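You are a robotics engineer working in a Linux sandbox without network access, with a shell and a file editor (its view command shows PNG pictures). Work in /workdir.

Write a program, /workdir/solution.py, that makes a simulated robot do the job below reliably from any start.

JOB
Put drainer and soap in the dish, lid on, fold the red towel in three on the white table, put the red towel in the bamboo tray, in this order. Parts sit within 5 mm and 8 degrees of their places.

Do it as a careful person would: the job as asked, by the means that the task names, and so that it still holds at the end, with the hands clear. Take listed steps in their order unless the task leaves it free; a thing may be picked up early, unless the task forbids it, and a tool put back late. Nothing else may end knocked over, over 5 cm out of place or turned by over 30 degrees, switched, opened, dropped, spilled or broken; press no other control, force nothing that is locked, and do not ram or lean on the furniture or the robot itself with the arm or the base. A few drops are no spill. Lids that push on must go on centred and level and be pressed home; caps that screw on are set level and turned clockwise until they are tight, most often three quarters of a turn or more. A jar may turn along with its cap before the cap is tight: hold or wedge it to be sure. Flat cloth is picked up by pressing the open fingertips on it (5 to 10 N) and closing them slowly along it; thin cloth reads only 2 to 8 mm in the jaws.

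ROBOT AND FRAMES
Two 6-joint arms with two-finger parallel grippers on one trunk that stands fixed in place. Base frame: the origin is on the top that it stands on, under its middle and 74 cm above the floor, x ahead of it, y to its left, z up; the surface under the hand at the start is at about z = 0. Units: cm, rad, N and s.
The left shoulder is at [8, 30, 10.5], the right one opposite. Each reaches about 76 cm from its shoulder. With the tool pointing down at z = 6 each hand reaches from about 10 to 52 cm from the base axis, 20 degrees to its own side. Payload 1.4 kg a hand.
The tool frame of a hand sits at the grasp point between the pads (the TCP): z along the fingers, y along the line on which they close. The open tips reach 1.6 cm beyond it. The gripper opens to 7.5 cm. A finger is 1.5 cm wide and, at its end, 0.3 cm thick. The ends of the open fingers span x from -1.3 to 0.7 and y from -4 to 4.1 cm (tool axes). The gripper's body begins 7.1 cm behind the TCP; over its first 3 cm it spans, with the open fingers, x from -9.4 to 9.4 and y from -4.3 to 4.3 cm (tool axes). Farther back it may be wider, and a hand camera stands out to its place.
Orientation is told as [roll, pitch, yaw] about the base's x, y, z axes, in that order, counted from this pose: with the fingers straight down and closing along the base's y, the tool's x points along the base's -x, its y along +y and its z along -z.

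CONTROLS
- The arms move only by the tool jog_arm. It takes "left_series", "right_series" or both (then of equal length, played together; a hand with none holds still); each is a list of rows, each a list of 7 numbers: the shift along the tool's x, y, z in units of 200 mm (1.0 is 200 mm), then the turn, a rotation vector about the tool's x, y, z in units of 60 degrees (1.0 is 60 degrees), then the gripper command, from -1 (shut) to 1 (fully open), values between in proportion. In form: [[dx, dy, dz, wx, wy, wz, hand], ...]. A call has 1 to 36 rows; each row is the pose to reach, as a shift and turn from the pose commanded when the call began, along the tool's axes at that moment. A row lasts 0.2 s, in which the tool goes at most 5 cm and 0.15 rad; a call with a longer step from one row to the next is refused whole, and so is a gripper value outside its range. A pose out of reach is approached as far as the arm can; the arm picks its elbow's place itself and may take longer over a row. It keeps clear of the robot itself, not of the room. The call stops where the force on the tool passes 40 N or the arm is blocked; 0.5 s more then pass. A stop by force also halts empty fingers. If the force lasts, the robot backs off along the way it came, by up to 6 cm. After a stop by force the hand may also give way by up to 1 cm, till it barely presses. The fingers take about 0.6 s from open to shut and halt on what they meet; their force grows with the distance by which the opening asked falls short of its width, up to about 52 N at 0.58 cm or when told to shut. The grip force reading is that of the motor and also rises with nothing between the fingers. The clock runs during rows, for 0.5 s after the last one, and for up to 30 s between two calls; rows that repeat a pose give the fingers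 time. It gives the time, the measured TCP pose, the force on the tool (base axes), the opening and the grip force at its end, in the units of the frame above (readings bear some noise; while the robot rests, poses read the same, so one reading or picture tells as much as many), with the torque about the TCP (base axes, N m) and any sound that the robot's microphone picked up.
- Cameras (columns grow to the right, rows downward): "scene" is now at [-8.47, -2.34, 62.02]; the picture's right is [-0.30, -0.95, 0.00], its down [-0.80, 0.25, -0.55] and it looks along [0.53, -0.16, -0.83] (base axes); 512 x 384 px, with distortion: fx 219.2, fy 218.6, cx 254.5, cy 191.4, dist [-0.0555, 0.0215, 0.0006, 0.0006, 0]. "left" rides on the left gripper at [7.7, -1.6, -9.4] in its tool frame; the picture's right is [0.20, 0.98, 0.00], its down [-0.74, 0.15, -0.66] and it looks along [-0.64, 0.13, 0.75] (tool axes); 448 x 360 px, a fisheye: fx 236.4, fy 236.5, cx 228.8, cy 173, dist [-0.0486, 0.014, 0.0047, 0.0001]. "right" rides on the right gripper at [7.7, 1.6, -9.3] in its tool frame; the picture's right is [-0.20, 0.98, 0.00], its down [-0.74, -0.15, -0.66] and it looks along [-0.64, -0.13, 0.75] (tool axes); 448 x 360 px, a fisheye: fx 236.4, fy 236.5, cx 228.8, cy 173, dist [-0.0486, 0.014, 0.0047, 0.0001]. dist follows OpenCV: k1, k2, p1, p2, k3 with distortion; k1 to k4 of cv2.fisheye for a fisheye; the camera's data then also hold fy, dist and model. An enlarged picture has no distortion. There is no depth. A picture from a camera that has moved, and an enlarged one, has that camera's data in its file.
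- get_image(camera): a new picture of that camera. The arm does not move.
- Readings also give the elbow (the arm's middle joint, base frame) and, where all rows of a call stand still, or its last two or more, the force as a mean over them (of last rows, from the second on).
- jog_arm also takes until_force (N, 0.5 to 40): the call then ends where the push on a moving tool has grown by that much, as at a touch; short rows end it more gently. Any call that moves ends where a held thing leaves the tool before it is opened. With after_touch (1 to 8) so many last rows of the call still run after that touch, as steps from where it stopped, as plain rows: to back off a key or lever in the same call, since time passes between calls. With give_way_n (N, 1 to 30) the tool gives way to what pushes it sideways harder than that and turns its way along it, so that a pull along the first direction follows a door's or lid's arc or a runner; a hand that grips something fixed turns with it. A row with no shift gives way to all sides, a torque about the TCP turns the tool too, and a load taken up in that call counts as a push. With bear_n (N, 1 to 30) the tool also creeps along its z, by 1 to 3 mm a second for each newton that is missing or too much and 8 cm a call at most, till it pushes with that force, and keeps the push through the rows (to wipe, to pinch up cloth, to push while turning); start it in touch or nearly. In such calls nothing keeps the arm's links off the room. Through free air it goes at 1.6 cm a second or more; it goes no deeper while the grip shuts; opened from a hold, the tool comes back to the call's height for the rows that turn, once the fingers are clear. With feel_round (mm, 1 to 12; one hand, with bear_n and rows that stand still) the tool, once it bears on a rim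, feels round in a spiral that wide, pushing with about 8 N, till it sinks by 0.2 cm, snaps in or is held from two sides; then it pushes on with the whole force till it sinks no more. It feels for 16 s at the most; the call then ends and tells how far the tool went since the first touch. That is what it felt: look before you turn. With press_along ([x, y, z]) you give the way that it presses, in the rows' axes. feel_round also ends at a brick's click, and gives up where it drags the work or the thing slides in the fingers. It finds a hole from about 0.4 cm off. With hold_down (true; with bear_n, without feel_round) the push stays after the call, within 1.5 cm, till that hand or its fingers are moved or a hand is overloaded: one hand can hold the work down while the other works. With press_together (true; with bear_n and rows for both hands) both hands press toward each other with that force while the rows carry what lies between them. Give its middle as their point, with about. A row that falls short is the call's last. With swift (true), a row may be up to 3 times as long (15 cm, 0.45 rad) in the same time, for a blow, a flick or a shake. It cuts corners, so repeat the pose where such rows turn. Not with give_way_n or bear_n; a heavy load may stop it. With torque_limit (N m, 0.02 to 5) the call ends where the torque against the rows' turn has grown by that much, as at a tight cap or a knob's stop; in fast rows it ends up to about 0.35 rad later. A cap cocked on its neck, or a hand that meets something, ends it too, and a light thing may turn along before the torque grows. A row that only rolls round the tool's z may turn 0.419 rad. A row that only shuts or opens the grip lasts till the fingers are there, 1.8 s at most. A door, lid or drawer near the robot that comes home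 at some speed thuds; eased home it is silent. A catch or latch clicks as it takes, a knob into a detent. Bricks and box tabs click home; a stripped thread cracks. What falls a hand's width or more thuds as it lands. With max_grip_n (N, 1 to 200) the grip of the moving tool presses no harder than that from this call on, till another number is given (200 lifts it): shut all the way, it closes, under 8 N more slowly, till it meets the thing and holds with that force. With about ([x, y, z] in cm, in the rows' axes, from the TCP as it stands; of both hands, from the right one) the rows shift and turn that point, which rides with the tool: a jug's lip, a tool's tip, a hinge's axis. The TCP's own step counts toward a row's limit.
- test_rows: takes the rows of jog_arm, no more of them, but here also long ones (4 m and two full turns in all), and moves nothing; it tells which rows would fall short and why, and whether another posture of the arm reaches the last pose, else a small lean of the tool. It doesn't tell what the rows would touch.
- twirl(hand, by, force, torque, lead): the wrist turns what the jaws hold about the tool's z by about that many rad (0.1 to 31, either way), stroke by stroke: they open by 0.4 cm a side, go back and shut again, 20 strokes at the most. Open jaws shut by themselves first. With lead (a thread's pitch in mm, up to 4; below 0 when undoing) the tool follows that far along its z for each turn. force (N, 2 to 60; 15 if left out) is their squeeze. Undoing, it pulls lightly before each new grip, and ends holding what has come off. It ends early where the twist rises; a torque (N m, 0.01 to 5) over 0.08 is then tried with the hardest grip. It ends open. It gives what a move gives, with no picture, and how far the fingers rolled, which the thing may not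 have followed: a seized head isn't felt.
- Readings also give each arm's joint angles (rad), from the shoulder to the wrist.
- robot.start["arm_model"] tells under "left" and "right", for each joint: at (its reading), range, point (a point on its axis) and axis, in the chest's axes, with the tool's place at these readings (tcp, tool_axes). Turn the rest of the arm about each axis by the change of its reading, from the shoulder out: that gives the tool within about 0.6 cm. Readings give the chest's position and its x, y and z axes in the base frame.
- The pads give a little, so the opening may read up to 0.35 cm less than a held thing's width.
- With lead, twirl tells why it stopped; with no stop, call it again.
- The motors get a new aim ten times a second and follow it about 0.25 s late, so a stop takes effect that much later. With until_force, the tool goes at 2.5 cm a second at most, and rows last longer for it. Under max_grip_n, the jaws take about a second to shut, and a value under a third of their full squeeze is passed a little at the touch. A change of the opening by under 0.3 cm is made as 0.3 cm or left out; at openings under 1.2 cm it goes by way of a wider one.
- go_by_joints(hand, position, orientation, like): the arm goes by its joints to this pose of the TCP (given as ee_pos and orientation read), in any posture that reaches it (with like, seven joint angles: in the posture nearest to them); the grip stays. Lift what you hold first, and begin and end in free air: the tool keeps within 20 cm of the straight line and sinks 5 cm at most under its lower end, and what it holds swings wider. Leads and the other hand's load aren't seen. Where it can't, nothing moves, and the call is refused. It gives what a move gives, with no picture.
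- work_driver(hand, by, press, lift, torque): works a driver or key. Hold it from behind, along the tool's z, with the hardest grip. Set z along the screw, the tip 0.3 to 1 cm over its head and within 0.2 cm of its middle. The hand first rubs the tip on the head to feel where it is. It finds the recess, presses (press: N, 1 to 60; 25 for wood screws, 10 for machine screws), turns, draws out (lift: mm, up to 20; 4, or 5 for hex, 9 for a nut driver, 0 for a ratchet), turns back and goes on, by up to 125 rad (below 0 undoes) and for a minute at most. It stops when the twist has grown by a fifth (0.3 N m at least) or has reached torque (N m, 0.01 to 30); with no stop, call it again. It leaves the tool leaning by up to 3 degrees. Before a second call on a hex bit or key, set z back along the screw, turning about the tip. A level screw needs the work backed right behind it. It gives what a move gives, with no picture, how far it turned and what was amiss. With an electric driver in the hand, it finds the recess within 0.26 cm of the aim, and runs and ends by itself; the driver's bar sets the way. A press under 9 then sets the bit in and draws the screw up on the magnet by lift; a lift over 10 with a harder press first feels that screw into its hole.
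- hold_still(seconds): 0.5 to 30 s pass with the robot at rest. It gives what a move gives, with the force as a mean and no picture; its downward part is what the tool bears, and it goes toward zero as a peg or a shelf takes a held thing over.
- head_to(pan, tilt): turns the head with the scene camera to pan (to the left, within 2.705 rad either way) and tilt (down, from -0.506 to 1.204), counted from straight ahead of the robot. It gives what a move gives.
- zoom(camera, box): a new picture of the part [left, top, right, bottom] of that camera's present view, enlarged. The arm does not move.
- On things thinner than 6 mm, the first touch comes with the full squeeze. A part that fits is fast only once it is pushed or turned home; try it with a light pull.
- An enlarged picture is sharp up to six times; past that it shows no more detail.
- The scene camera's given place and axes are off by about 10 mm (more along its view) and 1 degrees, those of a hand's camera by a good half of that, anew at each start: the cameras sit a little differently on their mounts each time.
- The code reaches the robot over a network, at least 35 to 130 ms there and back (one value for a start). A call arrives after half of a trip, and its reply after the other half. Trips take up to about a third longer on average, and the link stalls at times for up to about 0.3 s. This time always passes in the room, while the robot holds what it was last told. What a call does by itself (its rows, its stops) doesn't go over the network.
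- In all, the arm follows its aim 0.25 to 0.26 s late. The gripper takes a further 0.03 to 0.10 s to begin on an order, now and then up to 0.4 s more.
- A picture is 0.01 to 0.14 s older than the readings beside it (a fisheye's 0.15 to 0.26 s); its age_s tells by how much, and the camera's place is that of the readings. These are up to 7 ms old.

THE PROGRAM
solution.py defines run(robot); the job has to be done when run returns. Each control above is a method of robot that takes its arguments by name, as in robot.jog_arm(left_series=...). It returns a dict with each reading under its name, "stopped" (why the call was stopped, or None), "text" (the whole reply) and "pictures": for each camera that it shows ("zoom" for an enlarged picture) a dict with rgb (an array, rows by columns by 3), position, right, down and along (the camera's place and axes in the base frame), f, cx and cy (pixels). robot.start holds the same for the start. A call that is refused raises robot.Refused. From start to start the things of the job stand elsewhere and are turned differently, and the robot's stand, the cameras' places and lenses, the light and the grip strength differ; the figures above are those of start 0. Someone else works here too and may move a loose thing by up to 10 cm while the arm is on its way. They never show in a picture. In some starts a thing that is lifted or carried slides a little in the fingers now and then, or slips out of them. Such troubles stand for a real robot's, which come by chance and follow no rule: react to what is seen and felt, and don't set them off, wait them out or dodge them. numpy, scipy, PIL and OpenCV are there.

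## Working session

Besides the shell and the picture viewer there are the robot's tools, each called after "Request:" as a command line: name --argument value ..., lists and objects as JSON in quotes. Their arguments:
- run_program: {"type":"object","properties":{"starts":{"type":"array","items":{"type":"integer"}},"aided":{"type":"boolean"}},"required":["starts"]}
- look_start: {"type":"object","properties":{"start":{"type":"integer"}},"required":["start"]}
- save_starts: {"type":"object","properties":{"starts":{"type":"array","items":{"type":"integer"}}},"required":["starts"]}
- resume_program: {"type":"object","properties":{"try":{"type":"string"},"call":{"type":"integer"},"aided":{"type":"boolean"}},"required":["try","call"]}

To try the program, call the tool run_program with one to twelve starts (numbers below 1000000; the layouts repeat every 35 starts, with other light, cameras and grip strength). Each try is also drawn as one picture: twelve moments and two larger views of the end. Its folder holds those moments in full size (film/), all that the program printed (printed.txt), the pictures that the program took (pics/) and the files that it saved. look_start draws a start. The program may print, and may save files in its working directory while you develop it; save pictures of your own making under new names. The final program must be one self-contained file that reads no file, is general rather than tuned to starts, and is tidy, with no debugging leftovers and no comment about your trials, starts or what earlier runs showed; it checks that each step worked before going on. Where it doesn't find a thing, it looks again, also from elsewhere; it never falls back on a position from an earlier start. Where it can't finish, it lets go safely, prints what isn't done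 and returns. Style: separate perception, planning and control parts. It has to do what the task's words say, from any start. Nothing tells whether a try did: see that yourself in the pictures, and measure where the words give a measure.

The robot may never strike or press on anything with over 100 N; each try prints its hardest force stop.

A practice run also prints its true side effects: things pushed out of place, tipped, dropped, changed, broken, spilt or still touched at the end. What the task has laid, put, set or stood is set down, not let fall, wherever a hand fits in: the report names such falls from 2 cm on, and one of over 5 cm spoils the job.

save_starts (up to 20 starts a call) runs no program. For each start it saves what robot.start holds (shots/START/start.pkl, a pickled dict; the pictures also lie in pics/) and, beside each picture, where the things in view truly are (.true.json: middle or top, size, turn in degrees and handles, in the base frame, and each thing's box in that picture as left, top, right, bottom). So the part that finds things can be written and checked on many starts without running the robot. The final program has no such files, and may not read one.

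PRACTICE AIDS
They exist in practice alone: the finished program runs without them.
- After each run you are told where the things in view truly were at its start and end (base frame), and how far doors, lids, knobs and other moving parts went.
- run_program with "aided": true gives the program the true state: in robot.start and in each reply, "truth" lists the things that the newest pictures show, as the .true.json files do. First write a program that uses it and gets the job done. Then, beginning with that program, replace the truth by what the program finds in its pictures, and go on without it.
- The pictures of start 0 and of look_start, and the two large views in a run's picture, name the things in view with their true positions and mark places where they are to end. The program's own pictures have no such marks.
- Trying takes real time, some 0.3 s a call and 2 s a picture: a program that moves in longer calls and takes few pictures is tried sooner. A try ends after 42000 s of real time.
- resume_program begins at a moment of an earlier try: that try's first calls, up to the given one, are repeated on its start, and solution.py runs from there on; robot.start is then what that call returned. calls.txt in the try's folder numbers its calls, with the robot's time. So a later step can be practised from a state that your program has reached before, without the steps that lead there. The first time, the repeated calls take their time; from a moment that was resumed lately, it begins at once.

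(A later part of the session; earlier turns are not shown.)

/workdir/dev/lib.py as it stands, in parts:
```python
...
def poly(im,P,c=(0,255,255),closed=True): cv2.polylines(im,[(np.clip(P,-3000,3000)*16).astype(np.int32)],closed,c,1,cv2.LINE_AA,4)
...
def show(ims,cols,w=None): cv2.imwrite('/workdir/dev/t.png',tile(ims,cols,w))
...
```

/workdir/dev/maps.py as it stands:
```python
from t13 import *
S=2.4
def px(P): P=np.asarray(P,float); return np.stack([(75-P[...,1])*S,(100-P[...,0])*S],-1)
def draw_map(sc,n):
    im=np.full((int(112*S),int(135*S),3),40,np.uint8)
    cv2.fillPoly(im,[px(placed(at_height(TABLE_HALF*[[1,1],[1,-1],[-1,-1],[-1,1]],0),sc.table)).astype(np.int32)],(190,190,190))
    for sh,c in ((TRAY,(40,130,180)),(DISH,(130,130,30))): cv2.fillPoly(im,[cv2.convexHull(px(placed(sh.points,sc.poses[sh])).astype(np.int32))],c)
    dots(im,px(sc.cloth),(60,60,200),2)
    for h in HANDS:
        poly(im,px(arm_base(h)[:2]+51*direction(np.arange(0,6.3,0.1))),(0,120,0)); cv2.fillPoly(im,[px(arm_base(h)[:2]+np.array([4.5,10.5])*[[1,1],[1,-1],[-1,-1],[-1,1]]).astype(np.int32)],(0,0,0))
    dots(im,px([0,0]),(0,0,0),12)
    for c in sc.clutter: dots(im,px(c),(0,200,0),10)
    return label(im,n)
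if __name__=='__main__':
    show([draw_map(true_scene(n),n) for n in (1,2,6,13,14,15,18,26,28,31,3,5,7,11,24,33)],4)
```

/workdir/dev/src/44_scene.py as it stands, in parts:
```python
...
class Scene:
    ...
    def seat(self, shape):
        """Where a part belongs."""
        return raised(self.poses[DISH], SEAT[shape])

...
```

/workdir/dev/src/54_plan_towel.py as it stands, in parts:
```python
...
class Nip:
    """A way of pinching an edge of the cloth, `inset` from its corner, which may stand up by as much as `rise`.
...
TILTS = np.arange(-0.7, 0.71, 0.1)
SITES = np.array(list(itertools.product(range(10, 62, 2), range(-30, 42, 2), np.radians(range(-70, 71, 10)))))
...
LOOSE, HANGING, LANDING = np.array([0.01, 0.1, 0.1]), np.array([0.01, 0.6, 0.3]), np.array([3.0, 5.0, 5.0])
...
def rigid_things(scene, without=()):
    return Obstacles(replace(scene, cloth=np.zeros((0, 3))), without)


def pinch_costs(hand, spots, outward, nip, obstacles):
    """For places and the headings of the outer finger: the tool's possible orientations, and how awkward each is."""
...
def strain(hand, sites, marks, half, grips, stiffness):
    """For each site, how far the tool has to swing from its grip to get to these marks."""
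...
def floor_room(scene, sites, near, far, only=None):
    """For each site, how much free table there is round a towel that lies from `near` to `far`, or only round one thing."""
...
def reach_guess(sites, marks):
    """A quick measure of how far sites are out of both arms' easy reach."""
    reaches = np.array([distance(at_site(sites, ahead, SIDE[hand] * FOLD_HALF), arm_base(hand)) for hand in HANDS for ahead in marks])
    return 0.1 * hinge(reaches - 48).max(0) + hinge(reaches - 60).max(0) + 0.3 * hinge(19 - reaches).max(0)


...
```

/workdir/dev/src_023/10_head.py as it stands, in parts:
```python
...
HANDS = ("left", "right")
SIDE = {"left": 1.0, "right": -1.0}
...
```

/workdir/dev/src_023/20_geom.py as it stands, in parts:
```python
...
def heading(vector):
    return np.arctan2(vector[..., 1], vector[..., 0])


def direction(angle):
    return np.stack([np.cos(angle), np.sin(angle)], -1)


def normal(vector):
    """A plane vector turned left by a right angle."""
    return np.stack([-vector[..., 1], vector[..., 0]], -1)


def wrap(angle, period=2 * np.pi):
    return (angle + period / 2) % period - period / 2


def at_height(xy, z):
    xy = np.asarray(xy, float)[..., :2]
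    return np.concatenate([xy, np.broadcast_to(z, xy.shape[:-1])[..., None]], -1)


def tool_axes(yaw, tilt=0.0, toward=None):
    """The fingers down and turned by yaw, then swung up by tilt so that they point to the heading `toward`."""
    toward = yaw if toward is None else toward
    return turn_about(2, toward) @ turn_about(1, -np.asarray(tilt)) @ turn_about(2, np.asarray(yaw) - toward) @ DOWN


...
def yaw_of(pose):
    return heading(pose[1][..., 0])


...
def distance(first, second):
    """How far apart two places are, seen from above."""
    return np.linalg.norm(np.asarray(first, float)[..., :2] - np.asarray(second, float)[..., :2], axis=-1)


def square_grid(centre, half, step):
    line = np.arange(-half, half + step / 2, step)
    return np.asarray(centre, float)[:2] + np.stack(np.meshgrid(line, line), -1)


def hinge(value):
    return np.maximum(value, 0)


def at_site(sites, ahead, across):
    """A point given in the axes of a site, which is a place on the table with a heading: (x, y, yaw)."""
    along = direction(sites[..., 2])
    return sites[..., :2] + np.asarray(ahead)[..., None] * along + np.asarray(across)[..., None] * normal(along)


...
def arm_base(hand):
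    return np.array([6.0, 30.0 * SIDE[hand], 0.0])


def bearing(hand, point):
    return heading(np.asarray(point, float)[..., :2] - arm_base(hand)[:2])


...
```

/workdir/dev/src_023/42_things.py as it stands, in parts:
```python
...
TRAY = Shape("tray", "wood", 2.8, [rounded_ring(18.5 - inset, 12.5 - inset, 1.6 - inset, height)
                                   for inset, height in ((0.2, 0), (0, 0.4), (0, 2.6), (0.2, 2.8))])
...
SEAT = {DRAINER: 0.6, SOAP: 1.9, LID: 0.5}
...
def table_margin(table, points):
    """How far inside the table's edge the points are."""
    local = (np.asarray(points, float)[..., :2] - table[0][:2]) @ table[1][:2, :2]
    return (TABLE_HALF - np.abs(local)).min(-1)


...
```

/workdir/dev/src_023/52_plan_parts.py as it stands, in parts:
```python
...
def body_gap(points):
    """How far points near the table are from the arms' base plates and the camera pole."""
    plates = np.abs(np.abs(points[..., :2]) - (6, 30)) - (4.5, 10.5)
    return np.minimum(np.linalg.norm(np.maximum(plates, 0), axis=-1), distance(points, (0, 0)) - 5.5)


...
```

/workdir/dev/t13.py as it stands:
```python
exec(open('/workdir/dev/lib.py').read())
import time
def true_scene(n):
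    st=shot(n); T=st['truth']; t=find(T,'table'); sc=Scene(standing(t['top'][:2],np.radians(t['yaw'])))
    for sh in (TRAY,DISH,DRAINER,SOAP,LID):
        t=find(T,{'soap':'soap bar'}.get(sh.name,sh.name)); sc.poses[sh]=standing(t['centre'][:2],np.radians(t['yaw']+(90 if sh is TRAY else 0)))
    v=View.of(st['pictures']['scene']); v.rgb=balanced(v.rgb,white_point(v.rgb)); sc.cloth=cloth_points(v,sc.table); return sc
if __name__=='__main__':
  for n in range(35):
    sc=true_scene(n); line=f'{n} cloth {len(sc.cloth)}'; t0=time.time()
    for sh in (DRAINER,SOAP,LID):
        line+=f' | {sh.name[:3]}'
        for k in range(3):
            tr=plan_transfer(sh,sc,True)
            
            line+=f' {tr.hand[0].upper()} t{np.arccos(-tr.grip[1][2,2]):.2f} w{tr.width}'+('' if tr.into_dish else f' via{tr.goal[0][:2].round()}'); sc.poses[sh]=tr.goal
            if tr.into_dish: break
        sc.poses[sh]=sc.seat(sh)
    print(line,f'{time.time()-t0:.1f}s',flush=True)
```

```bash
cd /workdir/dev && cat > t34.py <<'EOF'
from maps import *
HALF=11.5; NIP=Nip(opening=7.0, beyond=1.0, lean=0.15, slide=1.5, press=5.0, thickness=0.6)
LAY=[(-8,17),(-6,13),(5.5,4.0)]; LAND=np.array([0.6,5,5]); FLIPS=tool_axes(np.array([-np.pi/2,np.pi/2]))
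def ring(hl,hw,n=5):
    g=square_grid((0,0),1,2/n).reshape(-1,2); return g[np.abs(g).max(1)>0.99]*(hl,hw)
def rect_gap(points,sites,half):
    d=points-sites[...,:2]; a=direction(sites[...,2]); L=np.stack([np.abs((d*a).sum(-1)),np.abs((d*normal(a)).sum(-1))],-1)-half
    return np.linalg.norm(hinge(L),axis=-1)+np.minimum(L.max(-1),0)
def berths(sc):
    t=sc.poses[TRAY]; y0=yaw_of(t)+np.pi/2
    S=np.array([(*xy,y0+k*np.pi+tn) for xy in square_grid(t[0],42,3.0).reshape(-1,2) for k in (0,1) for tn in np.radians(np.arange(-45,46,15))])
    S=S[np.cos(S[:,2]-bearing('right',S))<-0.3]
    move=distance(S,t[0])/25+np.abs(wrap(S[:,2]-y0,np.pi)); move+=0.6*(move>1e-6)
    out=[]
    for way in (1,-1):
        r=distance(at_site(S,-8,-way*HALF),arm_base('right')); k=(r<74)&(r>56)|(move<1e-6)
        s,c=S[k],move[k]+0.15*hinge(r[k]-68)
        P=at_site(s[:,None],*ring(12.5,18.5,8).T)
        room=np.minimum(np.minimum(body_gap(P)-1.5,table_margin(sc.table,P)+5).min(-1),rigid_things(sc,(TRAY,)).gap(at_height(P,-20.),np.zeros(P.shape[1])))
        k=(room>1.5)|(c<0.6); s,c=s[k],c[k]; k=np.argsort(c)[:150]; s,c=s[k],c[k]
        lay={h:np.stack([strain(h,s,LAY[:2],way*HALF,g,HANGING)+strain(h,s,LAY[2:],way*HALF,g,LAND) for g in FLIPS],-1) for h in HANDS}
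        out.append((way,s,c,lay))
    return out
def stow_costs(sc,stacks):
    res=[]
    for way,s,c,lay in berths(sc):
        total=c[None]+0*stacks[:,:1]
        for h in HANDS:
            pick=pinch_costs(h,at_site(stacks,way*(8.75-NIP.depth),SIDE[h]*HALF),stacks[:,2]+np.pi*(way<0),NIP,rigid_things(sc,(TRAY,)))[1].reshape(-1,2,len(TILTS)).min(-1)
            total=total+(pick[:,None]+lay[h][None]).min(-1)
        P=at_site(stacks[:,None],*ring(9+0,15.5).T)
        gap=rect_gap(P[:,None],s[None,:,None],(12.5,18.5)).min(-1)
        total=total+0.3*hinge(3-gap)+2*hinge(1-gap)
        res.append((way,s,total))
    return res
def rect(site,a,b,h=15.): return px(at_site(site,np.array([a,a,b,b]),np.array([-h,h,h,-h])))
ims=[]
for n in map(int,sys.argv[1:]) if len(sys.argv)>1 else range(35):
    sc=scene=true_scene(n); t0=time.time()
    for sh in SEAT: sc.poses[sh]=sc.seat(sh)
    cost = reach_guess(SITES, (13, -3)) + 0.3 * SITES[:, 2] ** 2 
    cost += 5 * hinge(np.abs(wrap(SITES[:, 2] - heading(SITES[:, :2] + (8, 0)))) - 1.0)
    sites, cost = SITES[cost < 4], cost[cost < 4]
    room = floor_room(scene, sites, -2, 18)
    cost += 0.25 * hinge(3 - room) + hinge(1 - room) + 0.2 * hinge(-floor_room(scene, sites, -6, -2))
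    k=np.argsort(cost)[:1500:3]; sites,cost=sites[k],cost[k]
    stacks=np.c_[at_site(sites,8,0),sites[:,2]]
    sc.cloth=sc.cloth[:0]; im=draw_map(sc,n); line=f'{n}'
    for (way,s,total),col in zip(stow_costs(sc,stacks),((0,0,255),(255,0,0))):
        if not total.size: continue
        total=total+cost[:,None]; i,j=np.unravel_index(total.argmin(),total.shape)
        line+=f' | way {way} c{total.min():.1f} (fold {cost[i]:.1f}/{cost[0]:.1f}) {sites[i]} shift {distance(s[j],sc.poses[TRAY][0]):.0f} turn {np.degrees(wrap(s[j,2]-yaw_of(sc.poses[TRAY])-np.pi/2,np.pi)):.0f}'
        if total.min()<8: poly(im,rect(stacks[i],-9,9),col); poly(im,rect(s[j],-12.5,12.5,18.5),col)
    print(line,f'{time.time()-t0:.0f}s',flush=True); ims.append(im)
show(ims,7,270)
EOF
python3 t34.py
```

```text
0 | way 1 c2.3 (fold 0.0/0.0) [28.   -4.   -0.17] shift 20 turn 0 | way -1 c2.8 (fold 0.1/0.0) [ 22.   -12.     0.52] shift 26 turn -45 1s
1 | way 1 c5.8 (fold 0.9/0.0) [16.    2.    0.52] shift 41 turn 0 | way -1 c3.4 (fold 0.9/0.0) [16.    2.    0.52] shift 40 turn -15 1s
2 | way 1 c4.3 (fold 0.4/0.0) [20.    2.   -0.17] shift 30 turn 30 | way -1 c2.9 (fold 0.1/0.0) [22.  -2.   0.7] shift 31 turn -15 1s
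3 | way 1 c2.2 (fold 0.4/0.1) [30.    2.   -0.17] shift 0 turn 0 | way -1 c3.7 (fold 0.9/0.1) [14.   -2.    0.35] shift 6 turn -45 1s
4 | way 1 c2.4 (fold 0.2/0.0) [26.   -2.   -0.17] shift 18 turn 0 | way -1 c2.7 (fold 0.1/0.0) [20.  -6.   0.7] shift 24 turn -45 1s
5 | way 1 c3.1 (fold 0.0/0.0) [34. -8.  0.] shift 12 turn 30 | way -1 c1.8 (fold 0.0/0.0) [ 34.   -14.     0.17] shift 11 turn -30 1s
6 | way 1 c3.1 (fold 0.5/0.0) [18.    0.   -0.35] shift 19 turn 15 | way -1 c2.2 (fold 0.1/0.0) [16.   -2.    0.52] shift 21 turn -30 1s
7 | way 1 c1.7 (fold 0.1/0.0) [16.    0.   -0.52] shift 4 turn 0 | way -1 c1.8 (fold 0.1/0.0) [18.   -6.    0.52] shift 4 turn -45 1s
8 | way 1 c1.7 (fold 0.0/0.0) [28.   -6.   -0.17] shift 12 turn 0 | way -1 c2.2 (fold 0.1/0.0) [ 24.   -16.     0.52] shift 18 turn -30 1s
9 | way 1 c2.4 (fold 0.1/0.0) [18.    0.   -0.52] shift 15 turn -0 | way -1 c2.7 (fold 0.1/0.0) [16.   -2.    0.52] shift 18 turn -45 1s
10 | way 1 c2.2 (fold 0.0/0.0) [28.   -6.   -0.17] shift 13 turn 0 | way -1 c2.8 (fold 0.2/0.0) [ 22.   -16.     0.52] shift 25 turn -45 1s
11 | way 1 c1.2 (fold 0.5/0.4) [16.   -2.   -0.52] shift 0 turn 0 | way -1 c2.0 (fold 0.4/0.4) [18.   -2.   -0.52] shift 0 turn -30 1s
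12 | way 1 c3.8 (fold 0.4/0.0) [32.  2.  0.] shift 11 turn 30 | way -1 c2.3 (fold 0.1/0.0) [16.    0.    0.52] shift 15 turn -30 1s
13 | way 1 c3.7 (fold 0.1/0.0) [16.    2.   -0.52] shift 28 turn 30 | way -1 c2.3 (fold 0.3/0.0) [12.    0.   -0.35] shift 31 turn 0 1s
14 | way 1 c6.3 (fold 1.4/0.0) [18.   28.   -0.35] shift 32 turn 0 | way -1 c3.5 (fold 0.8/0.0) [20.   26.   -0.17] shift 24 turn -30 1s
15 | way 1 c5.2 (fold 2.1/0.0) [10.    2.   -0.35] shift 32 turn 0 | way -1 c5.5 (fold 2.1/0.0) [10.    2.   -0.35] shift 32 turn -30 1s
16 | way 1 c1.4 (fold 0.0/0.0) [26.   -4.   -0.17] shift 0 turn 0 | way -1 c1.6 (fold 0.0/0.0) [ 24.   -14.     0.35] shift 4 turn -15 1s
17 | way 1 c2.5 (fold 0.1/0.0) [14.    0.   -0.35] shift 19 turn -0 | way -1 c2.1 (fold 0.1/0.0) [16.   -4.    0.52] shift 20 turn -30 1s
18 | way 1 c4.2 (fold 0.8/0.0) [26.   -2.   -0.35] shift 30 turn 15 | way -1 c3.2 (fold 0.4/0.0) [28.  -2.  -0.7] shift 28 turn -45 1s
19 | way 1 c2.5 (fold 0.1/0.0) [26.   -6.   -0.17] shift 28 turn 0 | way -1 c2.8 (fold 0.1/0.0) [20.   -8.    0.52] shift 28 turn -45 1s
20 | way 1 c2.5 (fold 0.0/0.0) [26.   -4.   -0.17] shift 20 turn 15 | way -1 c2.3 (fold 0.1/0.0) [16.   -4.    0.52] shift 22 turn -30 1s
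21 | way 1 c1.0 (fold 0.0/0.0) [28.   -4.   -0.17] shift 0 turn 0 | way -1 c2.1 (fold 0.0/0.0) [ 24.   -20.     0.35] shift 9 turn -45 1s
22 | way 1 c2.4 (fold 0.1/0.0) [22.   -2.   -0.35] shift 17 turn 15 | way -1 c2.0 (fold 0.2/0.0) [ 20.   -12.     0.52] shift 20 turn -15 1s
23 | way 1 c1.7 (fold 0.0/0.0) [26.   -2.   -0.17] shift 7 turn 0 | way -1 c2.2 (fold 0.0/0.0) [ 26.   -20.     0.17] shift 18 turn -45 1s
24 | way 1 c1.6 (fold 0.5/0.0) [18.   -2.   -0.52] shift 0 turn 0 | way -1 c1.2 (fold 0.0/0.0) [ 28.   -20.     0.17] shift 9 turn 0 1s
25 | way 1 c1.8 (fold 0.1/0.0) [22.   -2.   -0.35] shift 9 turn -0 | way -1 c2.2 (fold 0.1/0.0) [22.  -6.   0.7] shift 12 turn -45 1s
26 | way 1 c8.0 (fold 2.8/0.3) [ 16.   -22.     0.52] shift 46 turn 0 | way -1 c4.0 (fold 1.1/0.3) [30.   -6.   -0.87] shift 38 turn -15 1s
27 | way 1 c1.6 (fold 0.0/0.0) [18.    0.   -0.35] shift 0 turn 0 | way -1 c1.2 (fold 0.0/0.0) [ 26.   -18.     0.17] shift 8 turn 0 1s
28 | way 1 c3.6 (fold 0.3/0.0) [26.    2.   -0.17] shift 24 turn 30 | way -1 c3.2 (fold 0.3/0.0) [18.    0.    0.52] shift 33 turn -45 1s
29 | way 1 c2.3 (fold 0.3/0.0) [18.   -2.   -0.52] shift 15 turn 0 | way -1 c2.6 (fold 0.2/0.0) [20.  -6.   0.7] shift 18 turn -45 1s
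30 | way 1 c2.3 (fold 0.0/0.0) [28.   -6.   -0.17] shift 24 turn -0 | way -1 c2.6 (fold 0.1/0.0) [16.   -2.    0.52] shift 24 turn -45 1s
31 | way 1 c6.0 (fold 1.0/0.0) [18.    0.    0.52] shift 32 turn -15 | way -1 c2.9 (fold 0.2/0.0) [24.  -4.   0.7] shift 30 turn -15 1s
32 | way 1 c2.2 (fold 0.3/0.0) [18.   -2.   -0.52] shift 12 turn 0 | way -1 c2.2 (fold 0.1/0.0) [ 20.   -10.     0.52] shift 15 turn -45 1s
33 | way 1 c2.8 (fold 0.0/0.0) [28.   -4.   -0.17] shift 34 turn 0 | way -1 c3.1 (fold 0.0/0.0) [ 28.   -20.     0.17] shift 39 turn -45 1s
34 | way 1 c2.2 (fold 0.0/0.0) [28.   -6.   -0.17] shift 19 turn 15 | way -1 c2.1 (fold 0.1/0.0) [ 22.   -14.     0.52] shift 22 turn -15 1s
```

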